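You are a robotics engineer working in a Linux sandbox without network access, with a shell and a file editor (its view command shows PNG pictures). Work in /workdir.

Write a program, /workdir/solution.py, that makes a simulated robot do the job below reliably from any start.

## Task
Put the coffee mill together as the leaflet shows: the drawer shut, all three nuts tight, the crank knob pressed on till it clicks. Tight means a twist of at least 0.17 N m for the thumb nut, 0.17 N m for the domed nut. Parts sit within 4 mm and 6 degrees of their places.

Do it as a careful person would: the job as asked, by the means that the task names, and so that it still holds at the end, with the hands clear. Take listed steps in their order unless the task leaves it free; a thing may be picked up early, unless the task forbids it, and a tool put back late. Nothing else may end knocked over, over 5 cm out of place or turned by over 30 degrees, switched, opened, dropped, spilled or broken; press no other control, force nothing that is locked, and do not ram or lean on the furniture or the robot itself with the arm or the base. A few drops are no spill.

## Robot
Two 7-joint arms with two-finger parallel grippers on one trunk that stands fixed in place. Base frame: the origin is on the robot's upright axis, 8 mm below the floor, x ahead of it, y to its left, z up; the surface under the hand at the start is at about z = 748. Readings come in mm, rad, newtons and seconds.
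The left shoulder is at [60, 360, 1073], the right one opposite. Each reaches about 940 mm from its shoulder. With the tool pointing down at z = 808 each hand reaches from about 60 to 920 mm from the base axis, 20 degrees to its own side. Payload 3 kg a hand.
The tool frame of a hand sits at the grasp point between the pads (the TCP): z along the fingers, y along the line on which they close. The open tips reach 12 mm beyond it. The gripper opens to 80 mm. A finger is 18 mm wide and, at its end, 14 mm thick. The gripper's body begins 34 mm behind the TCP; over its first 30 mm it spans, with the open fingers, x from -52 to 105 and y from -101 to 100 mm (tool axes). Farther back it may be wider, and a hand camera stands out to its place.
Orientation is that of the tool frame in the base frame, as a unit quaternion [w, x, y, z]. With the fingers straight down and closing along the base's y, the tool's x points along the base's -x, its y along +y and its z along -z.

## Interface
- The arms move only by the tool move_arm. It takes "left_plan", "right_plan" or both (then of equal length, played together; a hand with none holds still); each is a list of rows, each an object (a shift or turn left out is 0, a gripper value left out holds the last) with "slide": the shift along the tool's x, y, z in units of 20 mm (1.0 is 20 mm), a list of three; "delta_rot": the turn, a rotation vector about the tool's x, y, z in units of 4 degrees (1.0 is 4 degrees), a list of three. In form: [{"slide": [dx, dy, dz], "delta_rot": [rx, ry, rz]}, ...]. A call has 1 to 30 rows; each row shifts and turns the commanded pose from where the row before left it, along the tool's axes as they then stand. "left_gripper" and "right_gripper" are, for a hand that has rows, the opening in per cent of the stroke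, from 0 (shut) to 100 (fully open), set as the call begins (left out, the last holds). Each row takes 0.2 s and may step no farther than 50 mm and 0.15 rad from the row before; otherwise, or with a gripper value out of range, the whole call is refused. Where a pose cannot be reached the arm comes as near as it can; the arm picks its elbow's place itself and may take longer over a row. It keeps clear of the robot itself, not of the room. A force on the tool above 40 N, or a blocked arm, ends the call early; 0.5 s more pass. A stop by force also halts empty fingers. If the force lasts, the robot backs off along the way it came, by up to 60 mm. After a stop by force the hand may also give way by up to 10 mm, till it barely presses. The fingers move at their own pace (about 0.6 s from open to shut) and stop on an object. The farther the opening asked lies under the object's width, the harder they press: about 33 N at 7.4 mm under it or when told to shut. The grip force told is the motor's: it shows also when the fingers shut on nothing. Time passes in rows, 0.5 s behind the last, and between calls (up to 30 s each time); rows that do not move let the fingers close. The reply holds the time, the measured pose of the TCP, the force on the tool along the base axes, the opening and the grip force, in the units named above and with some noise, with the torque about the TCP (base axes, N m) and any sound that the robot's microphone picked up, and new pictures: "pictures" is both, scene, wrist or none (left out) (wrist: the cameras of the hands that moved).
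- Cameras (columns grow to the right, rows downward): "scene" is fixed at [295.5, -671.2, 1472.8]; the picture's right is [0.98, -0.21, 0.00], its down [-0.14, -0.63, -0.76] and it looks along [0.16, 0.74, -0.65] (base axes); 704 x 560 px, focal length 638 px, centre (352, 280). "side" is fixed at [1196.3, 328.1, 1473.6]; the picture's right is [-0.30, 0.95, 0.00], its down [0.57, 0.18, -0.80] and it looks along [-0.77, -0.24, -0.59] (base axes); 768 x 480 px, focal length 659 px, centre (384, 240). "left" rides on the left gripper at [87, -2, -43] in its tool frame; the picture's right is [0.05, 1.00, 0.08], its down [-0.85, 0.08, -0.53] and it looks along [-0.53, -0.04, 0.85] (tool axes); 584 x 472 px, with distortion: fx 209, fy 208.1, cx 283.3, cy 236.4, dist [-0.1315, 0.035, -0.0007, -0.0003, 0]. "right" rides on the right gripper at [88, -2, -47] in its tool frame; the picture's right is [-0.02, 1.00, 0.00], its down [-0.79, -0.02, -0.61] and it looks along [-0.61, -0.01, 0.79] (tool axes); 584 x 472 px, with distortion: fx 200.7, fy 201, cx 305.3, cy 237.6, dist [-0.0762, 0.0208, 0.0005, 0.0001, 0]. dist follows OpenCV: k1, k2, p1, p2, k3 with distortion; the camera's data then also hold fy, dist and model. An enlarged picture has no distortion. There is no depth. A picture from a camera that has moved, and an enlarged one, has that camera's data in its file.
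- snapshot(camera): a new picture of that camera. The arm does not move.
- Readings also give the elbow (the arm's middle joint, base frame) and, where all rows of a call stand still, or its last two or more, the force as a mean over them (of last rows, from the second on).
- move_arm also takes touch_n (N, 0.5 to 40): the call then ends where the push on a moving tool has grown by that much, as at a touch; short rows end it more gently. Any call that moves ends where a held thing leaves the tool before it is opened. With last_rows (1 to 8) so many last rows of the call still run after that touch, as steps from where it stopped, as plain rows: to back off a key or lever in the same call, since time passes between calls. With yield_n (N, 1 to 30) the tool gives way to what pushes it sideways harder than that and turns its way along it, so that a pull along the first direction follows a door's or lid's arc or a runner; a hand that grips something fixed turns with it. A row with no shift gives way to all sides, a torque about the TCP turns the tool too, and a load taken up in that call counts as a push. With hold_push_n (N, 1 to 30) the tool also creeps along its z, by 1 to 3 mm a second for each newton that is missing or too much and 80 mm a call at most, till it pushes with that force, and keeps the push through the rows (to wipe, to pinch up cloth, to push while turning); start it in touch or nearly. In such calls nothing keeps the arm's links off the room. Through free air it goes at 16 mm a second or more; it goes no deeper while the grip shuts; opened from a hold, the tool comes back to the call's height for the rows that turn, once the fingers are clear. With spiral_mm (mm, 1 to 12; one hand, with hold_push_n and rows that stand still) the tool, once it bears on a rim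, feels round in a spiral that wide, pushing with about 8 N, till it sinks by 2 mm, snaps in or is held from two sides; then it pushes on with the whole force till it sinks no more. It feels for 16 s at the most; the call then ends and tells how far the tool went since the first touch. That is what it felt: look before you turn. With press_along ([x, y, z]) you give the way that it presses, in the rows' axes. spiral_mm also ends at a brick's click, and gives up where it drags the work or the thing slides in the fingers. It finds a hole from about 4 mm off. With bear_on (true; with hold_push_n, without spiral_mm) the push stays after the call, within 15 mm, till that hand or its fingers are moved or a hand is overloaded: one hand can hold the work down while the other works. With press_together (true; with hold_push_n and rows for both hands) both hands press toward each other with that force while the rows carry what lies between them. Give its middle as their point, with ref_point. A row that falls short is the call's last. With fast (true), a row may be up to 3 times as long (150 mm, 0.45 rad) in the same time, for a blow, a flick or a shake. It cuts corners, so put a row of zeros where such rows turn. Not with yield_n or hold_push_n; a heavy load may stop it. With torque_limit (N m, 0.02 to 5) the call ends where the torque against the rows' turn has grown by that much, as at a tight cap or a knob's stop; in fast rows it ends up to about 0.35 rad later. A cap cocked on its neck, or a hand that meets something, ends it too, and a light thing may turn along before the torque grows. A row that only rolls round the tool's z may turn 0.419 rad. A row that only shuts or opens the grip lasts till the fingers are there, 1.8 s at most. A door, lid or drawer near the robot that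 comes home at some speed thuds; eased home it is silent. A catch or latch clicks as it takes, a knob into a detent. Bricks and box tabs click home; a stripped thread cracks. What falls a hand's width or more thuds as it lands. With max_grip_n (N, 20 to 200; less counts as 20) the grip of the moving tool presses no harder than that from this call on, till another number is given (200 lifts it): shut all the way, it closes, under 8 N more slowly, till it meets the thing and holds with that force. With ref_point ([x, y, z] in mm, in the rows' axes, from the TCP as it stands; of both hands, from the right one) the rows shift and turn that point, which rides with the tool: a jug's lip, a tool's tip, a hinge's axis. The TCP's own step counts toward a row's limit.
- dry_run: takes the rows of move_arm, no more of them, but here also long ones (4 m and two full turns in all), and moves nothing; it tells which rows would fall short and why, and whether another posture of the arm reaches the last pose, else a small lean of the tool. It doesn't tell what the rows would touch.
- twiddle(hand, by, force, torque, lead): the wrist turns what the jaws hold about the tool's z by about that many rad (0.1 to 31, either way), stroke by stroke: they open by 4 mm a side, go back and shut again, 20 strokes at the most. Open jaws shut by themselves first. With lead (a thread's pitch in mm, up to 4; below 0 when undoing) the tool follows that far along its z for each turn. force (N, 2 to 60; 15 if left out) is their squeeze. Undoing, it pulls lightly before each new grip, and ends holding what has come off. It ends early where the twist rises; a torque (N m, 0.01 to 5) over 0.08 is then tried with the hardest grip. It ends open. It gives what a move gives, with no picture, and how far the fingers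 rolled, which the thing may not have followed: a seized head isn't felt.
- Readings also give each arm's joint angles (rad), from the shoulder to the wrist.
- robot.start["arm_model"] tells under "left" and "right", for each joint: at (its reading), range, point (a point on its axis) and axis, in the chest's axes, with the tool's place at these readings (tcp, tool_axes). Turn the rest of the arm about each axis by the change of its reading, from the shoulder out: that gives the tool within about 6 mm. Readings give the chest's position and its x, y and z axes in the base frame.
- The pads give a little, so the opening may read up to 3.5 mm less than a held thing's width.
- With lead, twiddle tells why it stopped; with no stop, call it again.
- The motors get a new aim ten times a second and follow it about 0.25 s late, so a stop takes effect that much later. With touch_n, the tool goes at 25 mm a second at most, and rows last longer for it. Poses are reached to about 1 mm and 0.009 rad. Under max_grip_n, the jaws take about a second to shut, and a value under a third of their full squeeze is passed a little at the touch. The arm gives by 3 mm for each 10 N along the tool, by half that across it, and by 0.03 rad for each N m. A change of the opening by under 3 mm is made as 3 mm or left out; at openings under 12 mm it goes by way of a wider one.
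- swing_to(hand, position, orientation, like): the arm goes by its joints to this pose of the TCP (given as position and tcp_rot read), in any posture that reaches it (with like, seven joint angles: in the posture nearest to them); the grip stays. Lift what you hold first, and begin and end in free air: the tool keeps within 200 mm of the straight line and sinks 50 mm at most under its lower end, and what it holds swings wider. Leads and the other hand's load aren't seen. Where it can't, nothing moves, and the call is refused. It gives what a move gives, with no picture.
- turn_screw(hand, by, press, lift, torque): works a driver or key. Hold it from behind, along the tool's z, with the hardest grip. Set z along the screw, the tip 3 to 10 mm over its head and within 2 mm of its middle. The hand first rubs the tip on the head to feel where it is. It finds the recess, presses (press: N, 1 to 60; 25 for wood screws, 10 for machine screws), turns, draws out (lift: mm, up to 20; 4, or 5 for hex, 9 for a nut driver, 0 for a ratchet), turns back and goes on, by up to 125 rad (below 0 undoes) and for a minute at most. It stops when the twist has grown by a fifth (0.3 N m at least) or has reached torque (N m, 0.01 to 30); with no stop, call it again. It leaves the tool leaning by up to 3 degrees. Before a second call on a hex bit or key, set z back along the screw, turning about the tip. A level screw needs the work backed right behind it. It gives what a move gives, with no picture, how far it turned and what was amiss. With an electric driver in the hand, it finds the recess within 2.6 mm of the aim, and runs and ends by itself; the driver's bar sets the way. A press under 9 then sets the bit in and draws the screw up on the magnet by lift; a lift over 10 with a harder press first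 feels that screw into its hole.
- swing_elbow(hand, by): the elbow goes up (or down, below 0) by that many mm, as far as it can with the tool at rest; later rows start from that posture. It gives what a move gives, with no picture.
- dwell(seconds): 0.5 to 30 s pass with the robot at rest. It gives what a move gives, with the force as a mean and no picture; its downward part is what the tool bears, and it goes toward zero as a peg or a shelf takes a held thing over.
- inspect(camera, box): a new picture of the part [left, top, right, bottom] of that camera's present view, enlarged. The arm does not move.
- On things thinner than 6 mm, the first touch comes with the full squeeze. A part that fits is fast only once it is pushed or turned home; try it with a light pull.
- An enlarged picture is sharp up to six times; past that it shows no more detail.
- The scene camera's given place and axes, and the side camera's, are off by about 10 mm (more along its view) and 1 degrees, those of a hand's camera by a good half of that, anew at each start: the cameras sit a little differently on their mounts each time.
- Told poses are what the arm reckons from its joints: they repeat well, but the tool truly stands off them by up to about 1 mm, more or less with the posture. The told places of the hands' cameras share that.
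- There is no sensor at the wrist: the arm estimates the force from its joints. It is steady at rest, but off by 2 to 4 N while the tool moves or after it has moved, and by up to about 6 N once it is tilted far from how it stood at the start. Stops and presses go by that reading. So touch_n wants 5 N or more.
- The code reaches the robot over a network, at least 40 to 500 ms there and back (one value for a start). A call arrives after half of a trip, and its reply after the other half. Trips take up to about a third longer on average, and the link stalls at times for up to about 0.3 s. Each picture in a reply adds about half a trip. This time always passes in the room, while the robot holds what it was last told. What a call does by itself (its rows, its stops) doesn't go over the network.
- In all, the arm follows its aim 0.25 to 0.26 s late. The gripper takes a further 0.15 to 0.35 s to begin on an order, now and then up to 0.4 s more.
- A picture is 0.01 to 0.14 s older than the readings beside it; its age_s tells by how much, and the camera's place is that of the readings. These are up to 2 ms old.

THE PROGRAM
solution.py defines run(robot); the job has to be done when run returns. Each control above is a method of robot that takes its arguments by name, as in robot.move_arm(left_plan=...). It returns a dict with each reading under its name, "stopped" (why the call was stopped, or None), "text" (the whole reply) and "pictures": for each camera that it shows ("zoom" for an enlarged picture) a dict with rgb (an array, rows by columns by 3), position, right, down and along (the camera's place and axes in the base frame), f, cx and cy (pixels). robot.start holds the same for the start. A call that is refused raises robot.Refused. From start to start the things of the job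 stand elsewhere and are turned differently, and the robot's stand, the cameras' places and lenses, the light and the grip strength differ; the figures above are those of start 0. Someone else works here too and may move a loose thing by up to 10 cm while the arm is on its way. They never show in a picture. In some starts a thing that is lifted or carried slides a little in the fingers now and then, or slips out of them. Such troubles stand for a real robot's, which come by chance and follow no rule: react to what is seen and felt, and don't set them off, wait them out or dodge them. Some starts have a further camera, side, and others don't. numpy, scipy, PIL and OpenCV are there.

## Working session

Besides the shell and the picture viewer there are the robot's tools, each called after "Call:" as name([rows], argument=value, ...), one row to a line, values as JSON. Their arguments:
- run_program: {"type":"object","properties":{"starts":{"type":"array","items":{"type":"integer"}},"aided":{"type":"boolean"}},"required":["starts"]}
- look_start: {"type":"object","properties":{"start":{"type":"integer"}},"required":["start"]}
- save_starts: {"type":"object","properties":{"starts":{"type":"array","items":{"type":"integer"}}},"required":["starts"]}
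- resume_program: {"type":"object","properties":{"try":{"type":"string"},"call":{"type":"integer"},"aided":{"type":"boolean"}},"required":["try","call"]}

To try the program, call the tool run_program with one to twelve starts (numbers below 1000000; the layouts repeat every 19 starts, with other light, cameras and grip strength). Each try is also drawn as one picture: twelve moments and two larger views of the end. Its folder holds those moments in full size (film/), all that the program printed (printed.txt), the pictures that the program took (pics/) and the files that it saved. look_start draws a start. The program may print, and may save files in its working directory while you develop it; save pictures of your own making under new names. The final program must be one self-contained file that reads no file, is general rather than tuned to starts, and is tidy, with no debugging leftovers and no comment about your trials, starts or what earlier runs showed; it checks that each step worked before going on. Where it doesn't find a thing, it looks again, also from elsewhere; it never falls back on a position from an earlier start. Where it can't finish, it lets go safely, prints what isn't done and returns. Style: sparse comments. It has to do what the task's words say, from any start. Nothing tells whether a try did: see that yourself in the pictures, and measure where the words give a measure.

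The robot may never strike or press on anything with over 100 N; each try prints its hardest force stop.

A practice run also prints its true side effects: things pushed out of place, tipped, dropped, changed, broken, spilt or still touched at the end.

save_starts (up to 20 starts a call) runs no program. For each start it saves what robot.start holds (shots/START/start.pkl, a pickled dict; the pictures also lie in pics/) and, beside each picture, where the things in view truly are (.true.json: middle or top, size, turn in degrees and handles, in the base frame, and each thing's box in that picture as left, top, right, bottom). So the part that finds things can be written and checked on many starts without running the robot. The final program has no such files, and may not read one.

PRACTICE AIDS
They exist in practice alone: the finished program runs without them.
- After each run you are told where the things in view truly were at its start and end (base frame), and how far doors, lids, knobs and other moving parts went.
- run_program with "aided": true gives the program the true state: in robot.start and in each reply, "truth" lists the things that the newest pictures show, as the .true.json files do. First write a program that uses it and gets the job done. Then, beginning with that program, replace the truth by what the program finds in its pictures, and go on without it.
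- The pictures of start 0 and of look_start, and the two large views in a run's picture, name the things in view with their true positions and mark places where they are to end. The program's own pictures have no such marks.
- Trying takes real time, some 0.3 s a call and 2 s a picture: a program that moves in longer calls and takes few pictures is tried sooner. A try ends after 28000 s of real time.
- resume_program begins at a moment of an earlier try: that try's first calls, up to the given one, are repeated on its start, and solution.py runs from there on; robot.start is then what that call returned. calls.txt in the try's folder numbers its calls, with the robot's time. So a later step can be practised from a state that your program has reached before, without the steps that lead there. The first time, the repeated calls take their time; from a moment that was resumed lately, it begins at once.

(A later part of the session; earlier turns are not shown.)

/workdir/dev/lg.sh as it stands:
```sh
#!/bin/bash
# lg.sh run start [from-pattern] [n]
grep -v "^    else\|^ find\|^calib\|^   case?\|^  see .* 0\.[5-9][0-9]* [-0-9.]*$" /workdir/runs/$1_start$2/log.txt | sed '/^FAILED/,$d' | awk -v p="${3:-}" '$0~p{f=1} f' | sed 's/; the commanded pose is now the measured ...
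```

```bash
cd /workdir; cat src/e_bench.py src/e_survey.py
```

```text
# ---------------------------------------------------------------- what stands where

class Thing:
    def __init__(self, kind, mesh, T):
        self.kind, self.mesh, self.T = kind, mesh, T
        self.seated, self.guesses = False, []  # guesses: where on the case it may have come to rest

    @property
    def solid(self):
        return self.mesh, self.T

    @property
    def middle(self):
        return self.corners().mean(0)

    def corners(self, margin=0.0):
        return apply(self.T, self.mesh.corners(margin))

    def cloud(self):
        return apply(self.T, self.mesh.cloud())

    def encloses(self, points):
        p = apply(inv(self.T), points)
        return ((p > self.mesh.V.min(0) - 0.5) & (p < self.mesh.V.max(0) + 0.5)).all(1)

    def near(self, T, within=12.0):
        return norm(apply(self.T - T, self.mesh.corners()), axis=1).max() < within

    def tipped(self):
        return self.kind != 'spindle' and angle(self.T[:3, 2], EZ) > (130 if self.kind == 'knob' else 40)

    def turns(self):
        n = TURNS.get(self.kind, ROUND)
        return [turn(EZ, 360 * k / n) for k in range(n)]


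def box_gap(boxes, T, points, most=30.0):
    """The least distance of the points from boxes that stand at T."""
    lo, hi = boxes[:, ::2], boxes[:, 1::2]
    p = (points - T[:3, 3]) @ T[:3, :3]
    p = p[((p > lo.min(0) - most) & (p < hi.max(0) + most)).all(1)]
    for a, b in zip(lo, hi):
        near = p[(p[:, 2] > a[2] - most) & (p[:, 2] < b[2] + most)]
        if len(near):
            most = min(most, norm(np.maximum(np.maximum(a - near, near - b), 0), axis=1).min())
    return most


def box_floors(boxes, T):
    return T[2, 3] + np.minimum(boxes[:, ::2] * T[2, :3], boxes[:, 1::2] * T[2, :3]).sum(1)


# T: the part's pose, turned the way round that suits the grip; opening: of the fingers as they come or go
Hold = namedtuple('Hold', 'cost arm grip T opening')


class Bench:
    """The things on the table, and the ways for a hand to get at them."""

    def __init__(self, robot):
        self.robot = robot
        self.arms = [Arm(robot, 'left'), Arm(robot, 'right')]
        self.table, self.middle, self.things = 742.0, 110.0, []
        self.case = self.goal = self.ground = None
        self.roomy = False
        self.set_scale(1.0)

    @property
    def site(self):
        return self.case.T if self.goal is None else self.goal

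    def set_scale(self, scale):
        self.scale, self.grips = scale, part_grips(scale)
        self.meshes = {kind: mesh.scaled(scale) for kind, mesh in part_meshes().items()}
        for thing in self.things:
            thing.mesh = self.meshes.get(thing.kind, thing.mesh)

    def sized(self, T):
        return pose(T[:3, 3] * self.scale, T)

    def on_case(self, T):
        return self.case.T @ self.sized(T)

    def part(self, kind):
        return next(t for t in self.things if t.kind == kind)

    def loose(self):
        return [t for t in self.things if t.kind in self.grips and t not in self.mill()]

    def mill(self):
        return [self.case, *(t for t in self.things if t.seated)]

    def mill_mesh(self):
        return sum((t.mesh.moved(inv(self.case.T) @ t.T) for t in self.mill()[1:]), self.case.mesh)

    def shift_mill(self, T):
        move = T @ inv(self.case.T)
        for thing in self.mill():
            thing.T = move @ thing.T

    def cloud(self, *but):
        return np.vstack([np.zeros((0, 3))] + [t.cloud() for t in self.things if t not in but])

    def solids(self, near, *but):
        return [t.solid for t in self.things if t not in but and norm(t.middle - near) < 220]

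    def room(self, arm, T, opening, cloud):
        """The gap between the arm, with its tool at T, and all else; the fingertips may come right down to the table."""
        gap = 30.0
        for boxes, at in arm.bulk(T, opening):
            floors = box_floors(boxes, at) - self.table
            tips = (boxes[:, 4] > -13) & (floors > 0.3)
            gap = box_gap(boxes, at, cloud, min(gap, floors[~tips].min()))
        return gap

    def other(self, arm):
        return self.arms[arm is self.arms[0]]

    def berth(self, arm, p):
        """Where a hand waits while the other works at p; None if there is no such place near the table."""
        bearings = np.radians(np.arange(0, 61, 10)) * arm.sign
        places = arm.shoulder + np.c_[320 * np.cos(bearings), 320 * np.sin(bearings), 0 * bearings + 70]
        places = places[(np.abs(places[:, 1] - self.middle) < 660) | (bearings == 0)]
        gaps = np.minimum(norm((places - p)[:, :2], axis=1), 420)
        return tool_pose(places[gaps.argmax()], 0) if gaps.max() > 320 else None

    def reaches(self, arm, T):
        return self.berth(self.other(arm), T[:3, 3]) is not None and arm.posture(T) is not None

    def holds(self, thing, T, grips=None, arms=None, cloud=None):
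        """For each arm and grip, the best way to have the hand on the thing when it stands at T."""
        cloud = self.cloud(thing) if cloud is None else cloud
        cloud = cloud[norm((cloud - T[:3, 3])[:, :2], axis=1) < 420]
        poses = [T @ S for S in thing.turns()]
        for grip in grips or (pinches(thing.kind, self.scale) if thing.tipped() else self.grips[thing.kind]):
            tools = np.array(poses) @ grip.G
            downward = np.flatnonzero((tools[:, 2, 2] < -0.6) & (np.abs(tools[:, 2, 1]) < 0.7))
            for arm in arms or self.arms:
                best = None
                for strain, k in sorted((arm.strain(tools[k]) + 6 * abs(tools[k, 2, 1]), k) for k in downward):
                    if strain + grip.cost + 1 >= (best.cost if best else np.inf):
                        break
                    gap, spare = self.finger_room(arm, tools[k], grip.width, cloud)
                    cost = strain + grip.cost + 12 / np.clip(gap, 0.1, 12) + 14 / spare - 1
                    if gap > 2 and (not best or cost < best.cost) and all(self.reaches(arm, shift(z=h) @ tools[k])
                                                                          for h in (0, 110)):
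                        best = Hold(cost, arm, grip, poses[k], grip.width + spare)
                if best:
                    yield best

    def finger_room(self, arm, tool, width, cloud):
        """The gap round the hand on its way to a grip, and how much wider than the grip the fingers may be."""
        for spare in (14.0, 7.0):
            low = self.room(arm, tool, width + spare, cloud)
            gap = min(self.room(arm, drawn_back(tool, h), width + spare, cloud) for h in (4, 25)) if low > 0.8 else 0.0
            if gap > 4.5:
                break
        return gap, spare

    def travel(self, arm, T, opening=None):
        other = self.other(arm)
        berth = self.berth(other, T[:3, 3])
        if berth is None:
            raise Trouble('the hands would come too near each other')
        aside = other.sign * (other.T[1, 3] - berth[1, 3]) > -10 and norm((other.T[:3, 3] - other.shoulder)[:2]) < 345
        if not aside or other.T[2, 3] < berth[2, 3] - 10:
            self.fly(other, berth)
        self.fly(arm, T, opening)

    def fly(self, arm, T, opening=None):
        """Up, across above everything in the way, and down to T."""
        cloud = self.cloud(arm.load)
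        width = max(arm.width, opening or 0)
        load = arm.load and arm.load.mesh.box()

        def gap(P):
            hand = min(self.room(arm, P, width, cloud), P[2, 3] - TIP - self.table)
            if not arm.load:
                return hand
            return min(hand, box_gap(load, P @ arm.hold, cloud), box_floors(load, P @ arm.hold)[0] - self.table + 8)

        start = arm.aim = arm.T
        for height in np.arange(min(start[2, 3], T[2, 3], self.table + 460), self.table + 480, 20):
            a, b = (arm.drawn_in(shift(z=height - P[2, 3]) @ P) if height > P[2, 3] else P for P in (start, T))
            across = arm.arc(a, b)
            if all(gap(P) > 20 for P in [a, b, *across]):
                break
        rise = [*between(start, a, 25), a] if a is not start else []
        sink = [b, *between(b, T, 18)] if b is not T else []
        arm.go(rise + across + sink, grip=opening)
        if T[2, 3] > self.table + 200:
            arm.raise_elbow()

    def park(self):
        for arm in sorted(self.arms, key=lambda arm: arm.T[2, 3]):
            berth = self.berth(arm, self.other(arm).shoulder)
            if arm.miss(berth)[0] > 10:
                self.fly(arm, berth)

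    def refit(self, thing, views, prior, reach, T=None, axes=None):
        T = thing.T if T is None else T
        return fit(thing.mesh, T, views, prior, reach, self.solids(apply(T, thing.mesh.corners().mean(0)), thing), axes)


# ---------------------------------------------------------------- finding things

MILL_FIT, GOOD_FIT, SURE_FIT = 0.34, 0.42, 0.5
LEVEL, PROPPED = [3, 3, 0.05, 0, 0, 5], [3, 3, 4, 5, 5, 5]
WORKSPACE = (240, 960, -560, 720)
LARGEST_FIRST = ['drawer', 'hopper', 'bridge', 'rest', 'crank', 'lid', 'lid', 'ring', 'holder', 'spindle', 'setting ring',
                 'knob', 'sleeve', 'domed nut', 'thumb nut', 'thumb nut']

# T: the pose at which the mesh meets this one view; pads: whether it is the mesh of the hand's own pads
Sighting = namedtuple('Sighting', 'arm view mesh T pads')


def around(point, reach):
    return point[0] - reach, point[0] + reach, point[1] - reach, point[1] + reach


class Survey(Bench):
    def scan(self, arm):
        """Six enlarged pictures that cover the table under and before the hand."""
        eye = (arm.T @ arm.camera)[:3, 3]
        ground = shift(*eye[:2], self.table) @ turn(EZ, lean_and_yaw(arm.T)[1])
        return arm, [arm.look(apply(ground, oblong(*ahead, *aside, 0) * (eye[2] - self.table)))
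                     for ahead in ((-0.22, 0.26), (0.2, 0.76), (0.7, 1.5)) for aside in ((-0.56, 0.03), (-0.03, 0.56))]

    def edge_map(self, arm, tiles):
        tiles = [arm.view(*tile.source) for tile in tiles]
        ground = shift(*tiles[0].eye[:2], self.table) @ turn(EZ, lean_and_yaw(tiles[0].source[1])[1])
        return EdgeMap(mosaic(tiles, apply(ground, oblong(-0.28, 1.5, -0.66, 0.66, 0) * (tiles[0].eye[2] - self.table))))

    def spot_case(self, maps):
        mesh, best = case_mesh(), (0.0, None)
        stances = [shift(z=self.table) @ turn(EZ, yaw) for yaw in np.arange(0, 180, 4.5)]
        for edges in maps:
            for score, T in search(mesh, stances, [edges], WORKSPACE, 5, 2):
                T, quality = fit(mesh, T, [edges.view], [5, 5, 15, 1, 1, 3], 6)
                print('   case?', round(score, 2), round(quality, 2), T[:2, 3])  #DEV
                if min(quality, score) > GOOD_FIT and quality + score > best[0]:
                    best = quality + score, shift(*T[:2, 3], self.table) @ turn(EZ, yaw_of(T))
        return best[1]

    def sight_case(self, arm, view):
        mesh, T = case_mesh(), self.case.T
        edges = EdgeMap(mosaic([view], apply(T, oblong(-200, 200, -200, 200, 0)), 450))
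        T = search(mesh, [pose((0, 0, self.table + z), T) for z in (-12, 0, 12)], [edges], around(T[:3, 3], 80), 3, 1)[0][1]
        return Sighting(arm, view, mesh, fit(mesh, T, [view], [5, 5, 10, 0.5, 0.5, 3], 4)[0], False)

    def sight_pads(self, arm, view):
        mesh, (_, tool) = pads_mesh(view.source[2]), view.blockers.pop()
        fits = [fit(mesh, tool @ shift(z=z), [view], [1, 1, 2, 0, 0, 0.5], 2, axes=tool) for z in range(-15, 16, 3)]
        return Sighting(arm, view, mesh, best_fit(fits)[0], True)

    def calibrate(self, sightings):
        """Finds the mill's scale, the case's pose and what each arm's told poses are off by, so that all sightings agree."""
        matches = [Match(s.mesh, s.T, s.view, s.view.blockers, 3.0) for s in sightings]
        eyes = [camera_pose(s.view.source[0]) for s in sightings]
        prior = np.r_[30, 30, 30, 5, 3, [4, 4, 9, 0.8, 0.8, 0.8, 0.5, 0.5, 0.6, 0.5, 0.5] * 2]

        def state(x):
            errors = {arm: (pose(d[6:9]), shift(*d[9:]), nudge(np.eye(4), d)) for arm, d in zip(self.arms, x[5:].reshape(2, -1))}
            return nudge(self.case.T, np.r_[x[:3], 0, 0, x[3]]), 1 + x[4] / 100, errors

        def place(x):
            case, scale, errors = state(x)
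            out = []
            for s, match, eye in zip(sightings, matches, eyes):
                drift, offset, mount = errors[s.arm]
                points = apply(drift @ s.view.source[1] @ offset, match.points) if s.pads else apply(case, match.points * scale)
                out.append(match.across(s.view.project(points, drift @ eye @ mount)))
            return out

        x = settle(matches, place, np.zeros(len(prior)), prior, [200, 60, 15, 4, 2, 1.3, 1.0])
        quality = [match.pull(at, 1.2)[1].mean() for match, at in zip(matches, place(x))]
        print('calib', x[4], x[5:16], x[16:], np.array(quality))  #DEV
        if sorted(quality)[1] < GOOD_FIT:
            raise Trouble('the views of the case do not agree')
        self.case.T, scale, errors = state(x)
        self.table = self.case.T[2, 3]
        self.set_scale(scale)
        for arm in self.arms:
            arm.drift, arm.offset, arm.mount = errors[arm]

    def measure_up(self):
        """Looks at the case and at the pads with both hands and calibrates by them; gives a scan from over the case."""
        sightings, scans = [], []
        for arm in sorted(self.arms, key=lambda arm: -norm(arm.shoulder - self.case.middle)):
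            way = (self.case.middle - arm.shoulder)[:2]
            places = [[*(arm.shoulder[:2] + unit(way) * r), 0] for r in np.arange(np.clip(norm(way), 400, 680), 330, -20)]
            x, y, _ = next((p for p in places if self.berth(self.other(arm), p) is not None), places[-1])
            for yaw, height in ((-75, 285), (0, 285), (75, 285), (0, 410)):
                self.travel(arm, tool_pose((x, y, self.table + height), arm.bearing((x, y)) + yaw), 80)
                view = arm.look(apply(self.case.T, lathe((110, 0), (105, 95), (70, 170)).V))
                sightings.append(self.sight_case(arm, view))
            scans.append(self.scan(arm))
        self.calibrate(sightings)
        for arm in self.arms:
            for opening, y0, y1 in ((80, 36, 54), (80, -54, -36), (24, -25, 25)):
                if abs(arm.width - opening) > 2:
                    arm.fingers(opening)
                sightings.append(self.sight_pads(arm, arm.look(apply(arm.T, block(-11, 11, y0, y1, -13, 20).V))))
        self.calibrate(sightings)
        return scans

    def vantage(self, points, places, but=None):
        """Takes a free hand to one of the places, turned so that its camera sees the points; tells which."""
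        cloud, solids, options = self.cloud(), self.solids(points.mean(0), but), []
        for arm in (arm for arm in self.arms if not arm.load):
            for k, p in enumerate(places):
                for twist in range(-120, 121, 40):
                    T = arm.drawn_in(tool_pose(p, arm.easy_yaw(p) + twist), 50)
                    x, y, z = apply(inv(T @ arm.camera), points).T
                    seen = (np.abs(x) < z) & (y > -0.9 * z) & (y < 0.38 * z) & ~hidden(points, (T @ arm.camera)[:3, 3], solids)
                    cost = arm.strain(T) - 10 * seen.mean() + 0.5 * k + norm(T[:3, 3] - p) / 100 + arm.miss(T)[0] / 800
                    options.append((cost, arm, T))
        for cost, arm, T in sorted(options, key=lambda option: option[0]):
            if cost < np.inf and self.room(arm, T, 80, cloud) > 22 and self.reaches(arm, T):
                self.travel(arm, T, 80)
                return arm
        raise Trouble('found no place to look from')

    def find_front(self):
        """Turns the case's model so that its front is the side with the bright plate."""
        if self.case.T[0, 1] < 0:
            self.case.T = self.case.T @ turn(EZ, 180)
        x, z = np.mgrid[-38:39:2, 65:72:2].reshape(2, -1)
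        strip = apply(self.case.T, np.c_[x, 0 * x - CASE_FRONT, z] * self.scale)
        arm = self.vantage(strip, apply(self.case.T, [[0, -130, 250], [0, -170, 320]]), self.case)
        view = arm.look(self.case.corners())
        light = sample(view.rgb, view.project(strip))[:, :2].mean(1) + 5
        ratio = np.percentile(light[np.abs(x) < 21], 65) / np.percentile(light[np.abs(x) > 27], 65)
        print('front', round(ratio, 2), apply(inv(self.case.T), view.eye)); trace_fit(self.case.mesh, self.case.T, self.case.T, [view], [], ratio)  #DEV
        if ratio < 1.3:
            self.case.T = self.case.T @ turn(EZ, 180)

    def resting(self, thing, tilt, height=0.0):
        """The pose of a thing that lies on the table with that tilt, its middle over the base's origin."""
        x, y, _ = apply(tilt, thing.mesh.corners().mean(0))
        return shift(-x, -y, self.table + height - apply(tilt, thing.mesh.V)[:, 2].min()) @ tilt

    def lies(self, thing):
        """The usual ways for a thing to lie, and the others."""
        upright = [self.resting(thing, np.eye(4), z) for z in (0, REST_TOP)]
        tipped = [self.resting(thing, tilt) for tilt in TIPPED.get(thing.kind, [])]
        if thing.kind in ('knob', 'holder') or thing.kind == 'spindle' and self.ground is not None:
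            return upright[:1] + tipped[:1], tipped[1:]
        return upright if thing.kind == 'bridge' else upright[:1], tipped

    def candidates(self, thing, maps, area, lies):
        """Where the thing may be, as (pose, quality), if it lies in one of the given ways."""
        mesh, stances, found = thing.mesh, [], []
        step = np.clip(np.ptp(mesh.V, axis=0)[:2].min() / 12, 2, 4).round()
        for T in lies:
            n = TURNS.get(thing.kind, ROUND) if abs(T[2, 2]) > 0.999 else 1
            radius = norm(apply(T, mesh.V)[:, :2], axis=1).max()
            yaws = [0] if n == ROUND else np.arange(0, 360 / n, np.degrees(1.6 * step / radius))
            stances += [turn(EZ, yaw) @ T for yaw in yaws]
        for _, T in search(mesh, stances, maps, area, step, 8) if stances else []:
            views = [m.view for m in maps if m.view.inside(m.view.project(apply(T, mesh.corners().mean(0))))]
            found += [self.judge(thing, T, views, [3, 3, 0.3, 0, 0, 6], 4)] if views else []
        return sorted(found, key=lambda f: -f[1])

    def judge(self, thing, T, views, prior, reach):
        """The pose of a thing near T, and how much what lies there looks like it."""
        T, quality = self.refit(thing, views, prior, reach, T)
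        points = apply(T, thing.mesh.cloud()[::3])
        others, colours = self.solids(points.mean(0), thing), [np.zeros((1, 3))]
        for view in views:
            pixels = view.project(points[~hidden(points, view.eye, others + view.blockers)])
            colours.append(sample(view.rgb, pixels[view.inside(pixels)]))
        r, g, b = np.log(np.median(np.vstack(colours), axis=0) + 8.0)
        colour = np.array([r - g, g - b, (r + g + b) / 3])
        off_colour = norm(colour - np.clip(colour, *STUFF.get(thing.kind, WOOD)))
        overlap = max(other.encloses(points).mean() for other in self.things if other is not thing)
        unseen = 1 - max(map(len, colours)) / len(points)
        sunk = self.table - points[:, 2].min()
        doubts = [min(0.4 * off_colour, 0.2), 0.5 * (overlap - 0.4), unseen - 0.55, 0.1 * (sunk - 1.2)]
        return T, quality - np.maximum(doubts, 0).sum()

    def recognise(self, thing, views):
        """Corrects a loose thing's pose by close views; tells whether it is there."""
        T, quality = self.judge(thing, thing.T, views, LEVEL, 5)
        reverse, inverse = (pose(thing.middle) @ turn(axis, 180) @ pose(-thing.middle) @ thing.T for axis in (EZ, EX))
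        if thing.kind == 'thumb nut':
            T, quality = clearly_better(self.judge(thing, inverse, views, LEVEL, 5), (T, quality))
        if quality < 0.6:
            starts = (reverse, LEVEL), (thing.T, PROPPED), (shift(z=4) @ thing.T, PROPPED)
            T, quality = clearly_better(best_fit(self.judge(thing, P, views, prior, 4) for P, prior in starts), (T, quality))
        rival = 0.0
        if thing.kind in LOOK_ALIKE:
            own, rival = (fit(self.meshes[kind], T, views, LEVEL, 3)[1] for kind in (thing.kind, LOOK_ALIKE[thing.kind]))
            rival -= own
        print('  see', thing.kind, ps(T), round(quality, 2), round(rival, 2))  #DEV
        if quality < (GOOD_FIT if thing.kind in STUFF else MILL_FIT) or rival > 0:
            return False
        thing.T = T
        return True

    def look_at(self, thing):
        x, y, z = thing.middle
        arm = self.vantage(thing.corners(), [(x, y, z + h) for h in (130, 220, 310)], thing)
        return arm.look(thing.corners(10))

    def single_out(self, thing, found):
        """Takes the best of the candidates if it is plainly the thing; else looks at them more closely."""
        def apart(A, B):
            return min(norm(apply(A @ S - B, thing.mesh.corners()), axis=1).max() for S in thing.turns()) > 16

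        found = [f for k, f in enumerate(found) if f[1] > 0.3 and all(apart(f[0], T) for T, _ in found[:k])]
        print(' find', thing.kind, [(f[0][:2, 3].round().tolist(), round(float(f[1]), 2)) for f in found[:3]])  #DEV
        before = thing.T
        for T, quality in found[:4]:
            thing.T = T
            rivals = [q for _, q in found if q > quality - 0.05]
            wanted = LARGEST_FIRST.count(thing.kind) - sum(t.kind == thing.kind and t is not thing for t in self.things)
            sure = quality > SURE_FIT and len(rivals) <= wanted and thing.kind != 'domed nut'
            if sure or thing.kind not in self.grips:
                return True
            views = [self.look_at(thing)]
            alike = [P for P, _ in found if norm(apply(P - T, thing.mesh.corners().mean(0))) < 25]
            thing.T = best_fit(self.judge(thing, P, views, LEVEL, 5) for P in alike)[0]
            if self.recognise(thing, views):
                return True
        thing.T = before
        return False

    def find_leaflet(self, maps):
        stances = [shift(z=self.table) @ turn(EZ, yaw) for yaw in np.arange(-125, -55, 2.5)]
        views, found = [m.view for m in maps], []
        for width in range(380, 470, 11):
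            bars, solid = leaflet_meshes(width)
            rim = bars[0] + bars[1] + bars[2]
            for _, T in search(rim, stances, maps, (620, 940, -360, 600), 5, 2):
                T = fit(rim, T, views, [5, 5, 1, 0, 0, 2], 6, [self.case.solid])[0]
                quality = np.mean([fit(bar, T, views, [3, 1, 0, 0, 0, 0], 3, [self.case.solid], T)[1] for bar in bars])
                found.append((quality, Thing('leaflet', solid, T)))
        quality, leaflet = max(found, key=lambda f: f[0], default=(0, None))
        print('leaflet', round(quality, 2), leaflet and leaflet.middle)  #DEV
        self.things += [leaflet] if quality > 0.25 else []

    def find_parts(self, maps):
        self.find_leaflet(self.covered(maps, self.things))
        missing = []
        for kind in LARGEST_FIRST:
            thing = Thing(kind, self.meshes[kind], np.eye(4))
            found = self.candidates(thing, self.covered(maps, self.things[-1:]), WORKSPACE, self.lies(thing)[0])
            (self.things if self.single_out(thing, found) else missing).append(thing)
        for thing in missing:
            if thing.kind in self.grips:
                self.find_anywhere(thing)
                self.things.append(thing)

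    def covered(self, maps, things):
        for edges in maps:
            for thing in things:
                edges.cover(thing.solid)
        return maps

    def sweep(self, x, height):
        """Scans from three places across the table."""
        scans = []
        for y in self.middle + np.array([-350, 0, 350]):
            arm = min(self.arms, key=lambda arm: abs(arm.shoulder[1] - y))
            self.travel(arm, tool_pose((x, y, self.table + height), 0), None if arm.load else 80)
            scans.append(self.scan(arm))
        return scans

    def find_anywhere(self, thing):
        for x, height in ((420, 390), (620, 390)):
            if self.find_in(thing, self.sweep(x, height), WORKSPACE):
                return
        raise Trouble(f'the {thing.kind} is nowhere to be seen')

    def find_in(self, thing, scans, area):
        maps = self.covered([self.edge_map(*scan) for scan in scans], [t for t in self.things if t is not thing])
        usual, unusual = self.lies(thing)
        found = self.candidates(thing, maps, area, usual)
        found += [(T, quality - 0.04) for T, quality in self.candidates(thing, maps, area, unusual)]
        return self.single_out(thing, sorted(found, key=lambda f: -f[1]))

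    def find_again(self, thing):
        self.roomy, (x, y, _) = False, thing.middle
        arm = self.vantage(oblong(*around((x, y), 90), self.table + 20), [(x, y, self.table + 360)], thing)
        scan, area = self.scan(arm), around((x, y), 160)
        if thing is self.case:
            stances = [pose((0, 0, thing.T[2, 3]), thing.T) @ turn(EZ, yaw) for yaw in range(-88, 89, 4)]
            for _, T in search(self.mill_mesh(), stances, [self.edge_map(*scan)], area, 4, 1):
                self.shift_mill(T)
            self.sight_mill([arm.look(thing.corners(30))], 6)
        elif not self.find_on_mill(thing) and not self.find_in(thing, [scan], area):
            self.find_anywhere(thing)

    def find_on_mill(self, thing):
        starts, thing.guesses = [self.case.T @ T for T in thing.guesses], []
        if not starts:
            return False
        thing.T = starts[len(starts) // 2]
        views = [self.look_at(thing)]
        thing.T, quality = best_fit(self.refit(thing, views, PROPPED, 4, T) for T in starts)
        print('  on mill?', ps(inv(self.case.T) @ thing.T), round(quality, 2))  #DEV
        return quality > SURE_FIT

    def sight_mill(self, views, reach=2.0, moves=(np.eye(4),), least=0.0):
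        """Corrects the pose of the mill as a whole, if the views show it off by at least that much."""
        mesh, prior = self.mill_mesh(), [reach, reach, 0.5, 0, 0, reach / 2]
        start = pose((*self.case.T[:2, 3], self.table), self.case.T)
        T, quality = best_fit(fit(mesh, start @ move, views, prior, reach) for move in moves)
        if quality < SURE_FIT and reach > 2:
            moves = [shift(x, y) @ turn(EZ, yaw) for x, y, _ in circle(6, 0, 6) for yaw in (-3, 3)]
            T, quality = clearly_better(best_fit(fit(mesh, start @ move, views, prior, reach) for move in moves), (T, quality))
        print('  mill', ps(inv(self.case.T) @ T), round(quality, 2))  #DEV
        if quality < MILL_FIT:
            raise Trouble('the mill is not where it was', self.case)
        if not self.case.near(T, least):
            self.shift_mill(T)

    def survey(self):
        for arm in self.arms:
            arm.move(shift(z=max(self.table + 360 - arm.T[2, 3], 1)) @ arm.T, rest=0)
        self.things, scans = [], []
        for x in (395, 560):
            scans += self.sweep(x, 408)
            T = self.spot_case([self.edge_map(*scan) for scan in scans[-3:]])
            if T is not None:
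                break
        else:
            raise Trouble('the case is nowhere to be seen')
        self.case = Thing('case', self.meshes['case'], T)
        self.things, self.middle = [self.case], T[1, 3] - 50
        scans += self.measure_up()
        self.find_parts([self.edge_map(*scan) for scan in scans])
        self.find_front()
        self.ground = cv2.convexHull(np.float32(self.cloud()[:, :2]))
```

```bash
cd /workdir; cat src/d_arm.py src/i_job.py; cat dev/l2.sh
```

```text
# ---------------------------------------------------------------- arms

DOWN = pose(R=np.diag([-1.0, 1.0, -1.0]))
TIP, SPAN = 12.0, 712.0
STILL = {'slide': [0.0, 0.0, 0.0]}
WRIST_BOX = np.array([[-70, 88, -120, 120, -70, 62]])
FOREARM_BOX = np.array([[-300, 0, -120, 120, -58, 58]])


class Trouble(Exception):
    """A step did not work; the things named with it may no longer be where they were."""

    def __init__(self, message, *things):
        super().__init__(message)
        self.things = things


def hand_boxes(width):
    """The hand as boxes (x0, x1, y0, y1, z0, z1) in the tool frame."""
    w = width / 2
    finger = np.array([[-5.5, 5.5, w, w + 13.8, 9, TIP], [-8.8, 8.8, w, w + 14.2, -5, 9.5],
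                       [-9.5, 9.5, w + 7, w + 22, -12, -5], [-10, 10, w + 12, w + 29, -19, -12],
                       [-10.5, 10.5, w + 15, w + 36, -35, -19]])
    other = finger[:, [0, 1, 3, 2, 4, 5]] * [1, 1, -1, -1, 1, 1]
    body = [[-21, 21, -102, 102, -56, -34], [-27, 27, -103, 103, -76, -56], [-33, 33, -112, 112, -130, -76],
            [-53, -20, -19, 19, -90, -36], [70, 110, -20, 18, -82, -38], [30, 80, -9, 7, -104, -62],
            [-62, 62, -85, 85, -165, -110], [-55, 55, -55, 55, -260, -165]]
    return np.vstack([finger, other, body])


def pads_mesh(width):
    def face(y):
        half = np.array([[5.4, y, 12.25], [7.7, y, 10.9], [8.77, y, 8.5], [8.77, y, -5.2]])
        return np.vstack([half, half[::-1] * [-1, 1, 1]])

    pad = loft([face(width / 2), face(width / 2 + 9.45)])
    return pad + pad.moved(turn(EZ, 180))


def hand_mesh(width):
    """What the hand hides from its own camera, with a little to spare."""
    w = width / 2 - 0.25
    finger = (loft([oblong(-11, 11, w + 9, w + 42, -36), oblong(-11, 11, w + 10, w + 39, -24),
                    oblong(-9.5, 9.5, w + 7, w + 17, -5)]) + block(-9.2, 9.2, w, w + 15, -5.8, 11))
    return finger + finger.moved(turn(EZ, 180)) + block(-19, 22, -104, 104, -100, -32.5)


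def tool_pose(p, yaw, lean=(0.0, 0.0, 0.0)):
    return pose(p, rot(lean)) @ turn(EZ, yaw) @ DOWN


def lean_and_yaw(T):
    down = -T[:3, 2]
    lean = unit(np.cross(EZ, down)) * np.radians(angle(EZ, down))
    return lean, yaw_of(pose(R=rot(-lean)) @ T @ DOWN)


def drawn_back(T, way):
    """The tool's pose moved upward in the plane of the pads."""
    return pose(way * unit(EZ - T[2, 1] * T[:3, 1])) @ T


def between(A, B, step, step_turn=0.13):
    """Poses along the straight way from A (left out) to B."""
    d, r = B[:3, 3] - A[:3, 3], rotvec(B[:3, :3] @ A[:3, :3].T)
    n = int(max(1, np.ceil(norm(d) / step), np.ceil(norm(r) / step_turn)))
    return [pose(A[:3, 3] + d * t, rot(r * t) @ A[:3, :3]) for t in np.arange(1, n + 1) / n]


class Arm:
    def __init__(self, robot, side):
        self.robot, self.side = robot, side
        self.sign = 1 if side == 'left' else -1
        model = robot.start['arm_model'][side]
        self.chest = pose(robot.start['chest position'], np.array(robot.start['chest axes']).T)
        self.q_at, self.limits = np.array(model['at']), np.array(model['range'])
        self.pivots, self.axes = np.array(model['point']), unit(np.array(model['axis']))
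        self.tool_at = pose(model['tcp'], np.array(model['tool_axes']).T)
        self.shoulder = apply(self.chest, self.pivots[0])
        # what the told poses are off by: in base axes, in the tool's and in the camera's
        self.drift = self.offset = self.mount = np.eye(4)
        self.read(robot.start)
        self.aim = self.T
        self.lens = robot.start['pictures'].get(side) or robot.snapshot(camera=side)['pictures'][side]
        self.bracket = inv(self.T) @ camera_pose(self.lens)
        self.load = self.grip = self.hold = self.bias = None

    def read(self, reply):
        w, x, y, z = reply[self.side + '_tcp_rot']
        self.told = pose(reply[self.side + '_position'], Rotation.from_quat([x, y, z, w]).as_matrix())
        self.q = np.array(reply[self.side + '_joint angles'])
        self.elbow = np.array(reply[self.side + '_elbow'])
        self.force = np.array(reply[self.side + '_ft_force'])
        self.torque = np.array(reply[self.side + '_torque'])
        self.width = reply[self.side + '_grip_width']
        self.squeeze = reply[self.side + '_finger_force']
        self.stopped, self.text = reply['stopped'], reply['text']
        trace_reply(self, reply)  #DEV

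    @property
    def T(self):
        return self.drift @ self.told @ self.offset

    @property
    def camera(self):
        """The camera's pose in the tool frame."""
        return inv(self.offset) @ self.bracket @ self.mount

    def chain(self, q):
        T, pivots, axes = self.chest, [], []
        for pivot, axis, a in zip(self.pivots, self.axes, q - self.q_at):
            pivots.append(apply(T, pivot))
            axes.append(T[:3, :3] @ axis)
            R = rot(axis * a)
            T = T @ pose(pivot - R @ pivot, R)
        return T @ self.tool_at, np.array(pivots), np.array(axes)

    def bearing(self, p):
        return np.degrees(np.arctan2(p[1] - self.shoulder[1], p[0] - self.shoulder[0]))

    def easy_yaw(self, p):
        """The hand's yaw at p with the last joint in the middle of its range."""
        return self.bearing(p) + self.sign * np.degrees(self.limits[6].mean())

    def twist(self, T):
        return wrap(lean_and_yaw(T)[1] - self.easy_yaw(apply(T, [0, 0, -200])))

    def wrist(self, T):
        """The wrist's frame with the tool at T: x toward the hand, z as the tool's."""
        flange, z = apply(T, [0, 0, -207]), T[:3, 2]
        y = unit(np.cross(z, (flange - self.shoulder) * [1, 1, 0]))
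        return pose(flange, np.c_[np.cross(y, z), y, z]) @ shift(-88)

    def bulk(self, T, opening):
        """The hand, the wrist and the forearm, as (boxes, pose)."""
        wrist = self.wrist(T)
        back = self.shoulder - wrist[:3, 3]
        bend = np.arccos(np.clip((393 ** 2 + back @ back - 327 ** 2) / (2 * 393 * norm(back)), -1, 1))
        rise = 90 - angle(back, EZ) + np.degrees(bend)
        forearm = pose(wrist[:3, 3]) @ turn(EZ, self.bearing(wrist[:3, 3])) @ turn(EY, rise)
        return [(hand_boxes(opening), T), (WRIST_BOX, wrist), (FOREARM_BOX, forearm)]

    def strain(self, T):
        """How awkward it is to hold the tool at T; infinite where it is plainly out of reach."""
        flange = apply(T, [0, 0, -207]) - self.shoulder
        ahead = flange * [1, 1, 0]
        wrist = flange - 88 * unit(ahead - (ahead @ T[:3, 2]) * T[:3, 2])
        span, twist, lean = norm(wrist), abs(self.twist(T)), angle(-T[:3, 2], EZ)
        if not 235 < span < SPAN or norm(wrist[:2]) < 200 or twist > 140 or lean > 53:
            return np.inf
        return (twist / 100) ** 4 + ((span - 460) / 215) ** 8 + lean / 8

    def drawn_in(self, T, spare=5.0):
        """T moved level toward the shoulder as far as the arm needs to reach it."""
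        wrist = self.wrist(T)[:3, 3] - self.shoulder
        excess = norm(wrist[:2]) - np.sqrt(max((SPAN - spare) ** 2 - wrist[2] ** 2, 0))
        return pose(-max(excess, 0) * unit(wrist * [1, 1, 0])) @ T

    def posture(self, T):
        """Joint angles, elbow up and well inside their ranges, that reach T; None if there are none."""
        q = np.array([-self.sign * np.radians(self.bearing(T[:3, 3])), 0.4, 0, 1.9, 0, 0.85,
                      self.limits[6].mean() + self.sign * np.radians(self.twist(T))])
        ease = np.array([1, 1, 0.25, 1, 1, 1, 1])
        for _ in range(25):
            at, pivots, axes = self.chain(q)
            error = np.r_[(T[:3, 3] - at[:3, 3]) / 300, cv2.Rodrigues(T[:3, :3] @ at[:3, :3].T)[0].ravel()]
            if norm(error) < 3e-3:
                spare = np.minimum(q - self.limits[:, 0], self.limits[:, 1] - q)
                return q if (spare > [0.15, 0.1, 0.15, 0.12, 0.2, 0.2, 0.3]).all() and q[3] > 0.65 else None
            J = np.vstack([np.cross(axes, at[:3, 3] - pivots).T / 300, axes.T]) * ease
            step = ease * (J.T @ np.linalg.solve(J @ J.T + 2e-3 * np.eye(6), error))
            q = q + step * min(1.0, 0.5 / np.abs(step).max())
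        return None

    def arc(self, A, B):
        """Poses from A to B that go round the arm's column and keep the last joint inside its range."""
        def state(T):
            yaw = self.easy_yaw(apply(T, [0, 0, -200])) + self.twist(T)
            return np.r_[self.bearing(T[:3, 3]), norm((T[:3, 3] - self.shoulder)[:2]), T[2, 3], yaw, lean_and_yaw(T)[0]]

        a, b = state(A), state(B)
        way = np.hypot(norm((b - a)[1:3]), np.radians(b[0] - a[0]) * max(a[1], b[1]))
        n = int(max(way / 36, (abs(b[3] - a[3]) + np.degrees(norm((b - a)[4:]))) / 7.5)) + 1
        column = shift(*self.shoulder[:2])
        return [tool_pose(apply(column @ turn(EZ, s[0]), [s[1], 0, s[2]]), s[3], s[4:])
                for s in np.linspace(a, b, n + 1)[1:]]

    def rows(self, rows, grip=None, **options):
        if grip is not None:
            options[self.side + '_gripper'] = float(np.clip(grip / 0.8, 0, 100))
        self.read(self.robot.move_arm(**{self.side + '_plan': rows}, **options))

    def follow(self, poses, rest=1, **options):
        """Moves through the poses; tells whether it got to the end without a stop."""
        rows = []
        for T in poses:
            step = self.offset @ inv(self.aim) @ T @ inv(self.offset)
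            step[:3, 3] = step[:3, 3].round(1)  # the robot takes shifts in tenths of a millimetre
            rows.append({'slide': (step[:3, 3] / 20).tolist(), 'delta_rot': (np.degrees(rotvec(step)) / 4).tolist()})
            self.aim = pose((self.aim @ inv(self.offset) @ step @ self.offset)[:3, 3], T)
        rows += [STILL] * rest
        for k in range(0, len(rows), 30):
            self.rows(rows[k:k + 30], **options)
            if self.stopped or 'out of reach' in self.text:
                self.aim = self.T
                return False
        return True

    def go(self, poses, **options):
        """Moves through free air."""
        if not self.follow(poses, **options) and (self.stopped or self.miss(poses[-1])[0] > 3):
            raise Trouble(f'the {self.side} arm stopped: {self.stopped or "out of reach"}')

    def move(self, T, step=30.0, **options):
        self.go(between(self.aim, T, step), **options)

    def miss(self, T):
        return norm(T[:3, 3] - self.T[:3, 3]), np.degrees(norm(rotvec(inv(T) @ self.T)))

    def home_in(self, T, within=0.35, point=(0, 0, 0), tries=4):
        """Small corrections in free air, till a point that rides with the tool is where T puts it."""
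        for k in range(tries):
            error = apply(T, point) - apply(self.T, point)
            if norm(error * [1, 1, 0.5]) < within and self.miss(T)[1] < 0.6:
                break
            self.aim = pose(error * (0.3 if k else 0.0)) @ self.T
            self.move(T)

    def touch(self, T, force=8.0, step=1.0):
        """Moves toward T; tells whether it met something on the way."""
        return not self.follow(between(self.aim, T, step), touch_n=force)

    def fingers(self, width):
        self.rows([STILL] * 2, grip=width, max_grip_n=200)

    def holds_load(self):
        return max(self.grip.width - 5, 0.4 * self.grip.width) < self.width < self.grip.width + 10

    def raise_elbow(self):
        aside = (self.elbow - self.shoulder) @ self.wrist(self.T)[:3, 1]
        if abs(aside) > 110:
            try:
                self.read(self.robot.swing_elbow(hand=self.side, by=250))
            except self.robot.Refused:
                return
            print('  elbow', self.side, round(aside), round((self.elbow - self.shoulder) @ self.wrist(self.T)[:3, 1]), self.q, self.miss(self.aim))  #DEV
            self.aim = self.T

    def look(self, points):
        """An enlarged picture from the hand's camera that takes in the points."""
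        lens = self.lens
        size = np.array(lens['rgb'].shape[1::-1])
        X = apply(inv(self.T @ self.camera), points)
        X = np.c_[np.clip(X[:, :2] / np.maximum(X[:, 2:], 1.0), -1.6, 1.6), np.ones(len(X))]
        K = np.array([[lens['f'], 0, lens['cx']], [0, lens.get('fy', lens['f']), lens['cy']], [0, 0, 1]])
        pixels = cv2.projectPoints(X, np.zeros(3), np.zeros(3), K, np.array(lens.get('dist', [0.0] * 5), float))[0][:, 0]
        lo, hi = np.clip([pixels.min(0), pixels.max(0)], 0, size)
        half = size / 2 * np.clip(((hi - lo) / size).max(), 1 / 6, 1)
        middle = np.clip((lo + hi) / 2, half, size - half)
        box = [int(round(v)) for v in (*(middle - half), *(middle + half))]
        reply = self.robot.inspect(camera=self.side, box=box)
        trace_picture(self, reply)  #DEV
        return self.view(reply['pictures']['zoom'], self.told, self.width)

    def view(self, picture, told, width):
        view = View(picture, [(hand_mesh(width), self.drift @ told @ self.offset)])
        view.T, view.source = self.drift @ view.T @ self.mount, (picture, told, width)
        return view


# ---------------------------------------------------------------- the job

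class Job(Fitter):
    def __init__(self, robot):
        super().__init__(robot)
        self.lost = []

    def free_hands(self):
        """Notes loads that are gone, and takes empty hands off whatever they are on."""
        for arm in self.arms:
            arm.rows([STILL] * 2)
            arm.aim = arm.T
            if arm.load and not arm.holds_load():
                thing, arm.load = arm.load, None
                if thing is not self.case:
                    thing.T = shift(*arm.T[:2, 3]) @ self.resting(thing, np.eye(4))
                self.lost.append(thing)
            if not arm.load and arm.squeeze > 5 and arm.width > 2:
                arm.fingers(arm.width + 7)
            if arm.load is self.case:
                T = arm.T @ arm.hold
                self.set_down(Hold(0.0, arm, arm.grip, shift(*T[:2, 3], self.table) @ turn(EZ, yaw_of(T)), arm.width + 7))
                self.lost.append(self.case)
            elif arm.T[2, 3] < self.table + 290:
                arm.touch(arm.drawn_in(drawn_back(arm.T, 30)), 12, 4)

    def recover(self):
        self.free_hands()
        while self.lost:
            thing = self.lost[0]
            if any(arm.load is thing for arm in self.arms):
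                self.put_aside(thing, self.picks(thing))
            else:
                self.find_again(thing)
            self.lost = [t for t in self.lost if t is not thing]

    def insist(self, step, *args):
        for attempt in range(7):
            try:
                if attempt:
                    self.recover()
                return step(*args)
            except (Trouble, self.robot.Refused) as trouble:
                print(f'{trouble}; trying again')
                on_trouble(self, trouble)  #DEV
                self.lost += getattr(trouble, 'things', ())
                last = trouble
        raise Trouble(str(last))

    def assemble(self, undone):
        finish = {'drawer': self.shut, 'thumb nut': self.tighten, 'domed nut': self.tighten, 'knob': self.press}
        while undone:
            fitting = undone[0]
            thing = self.insist(self.mount, fitting)
            if fitting.kind in finish:
                save(self, (len(undone), thing))  #DEV
                self.insist(finish[fitting.kind], thing, fitting)
            if fitting.kind in ('domed nut', 'knob'):
                self.insist(self.point_crank)
            undone.pop(0)
            save(self, (len(undone), None))  #DEV

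    def withdraw(self):
        self.unload()
        self.park()


def run(robot):
    job, undone = Job(robot), list(LEAFLET)
    try:
        job.insist(job.survey)
        job.insist(job.make_room)
        job.assemble(undone)
        print('The mill is put together.')
    except Trouble as trouble:
        print(f'Gave up: {trouble}. Not done: {", ".join(f.kind for f in undone)}.')
    try:
        job.insist(job.withdraw)
    except Trouble as trouble:
        print(f'The hands are not clear: {trouble}.')
#!/bin/bash
# terse log: l2.sh run start from n
/workdir/dev/lg.sh $1 $2 "$3" 2000 | grep -v "^  mill.* 0\.[5-9][0-9]*$\|bias\|stroke [0-9]* .*False\|elbow\|out of reach, appr\|^== saved\|^  width\|torque grew" | cut -c1-${5:-150} | head -${4:-50}
```

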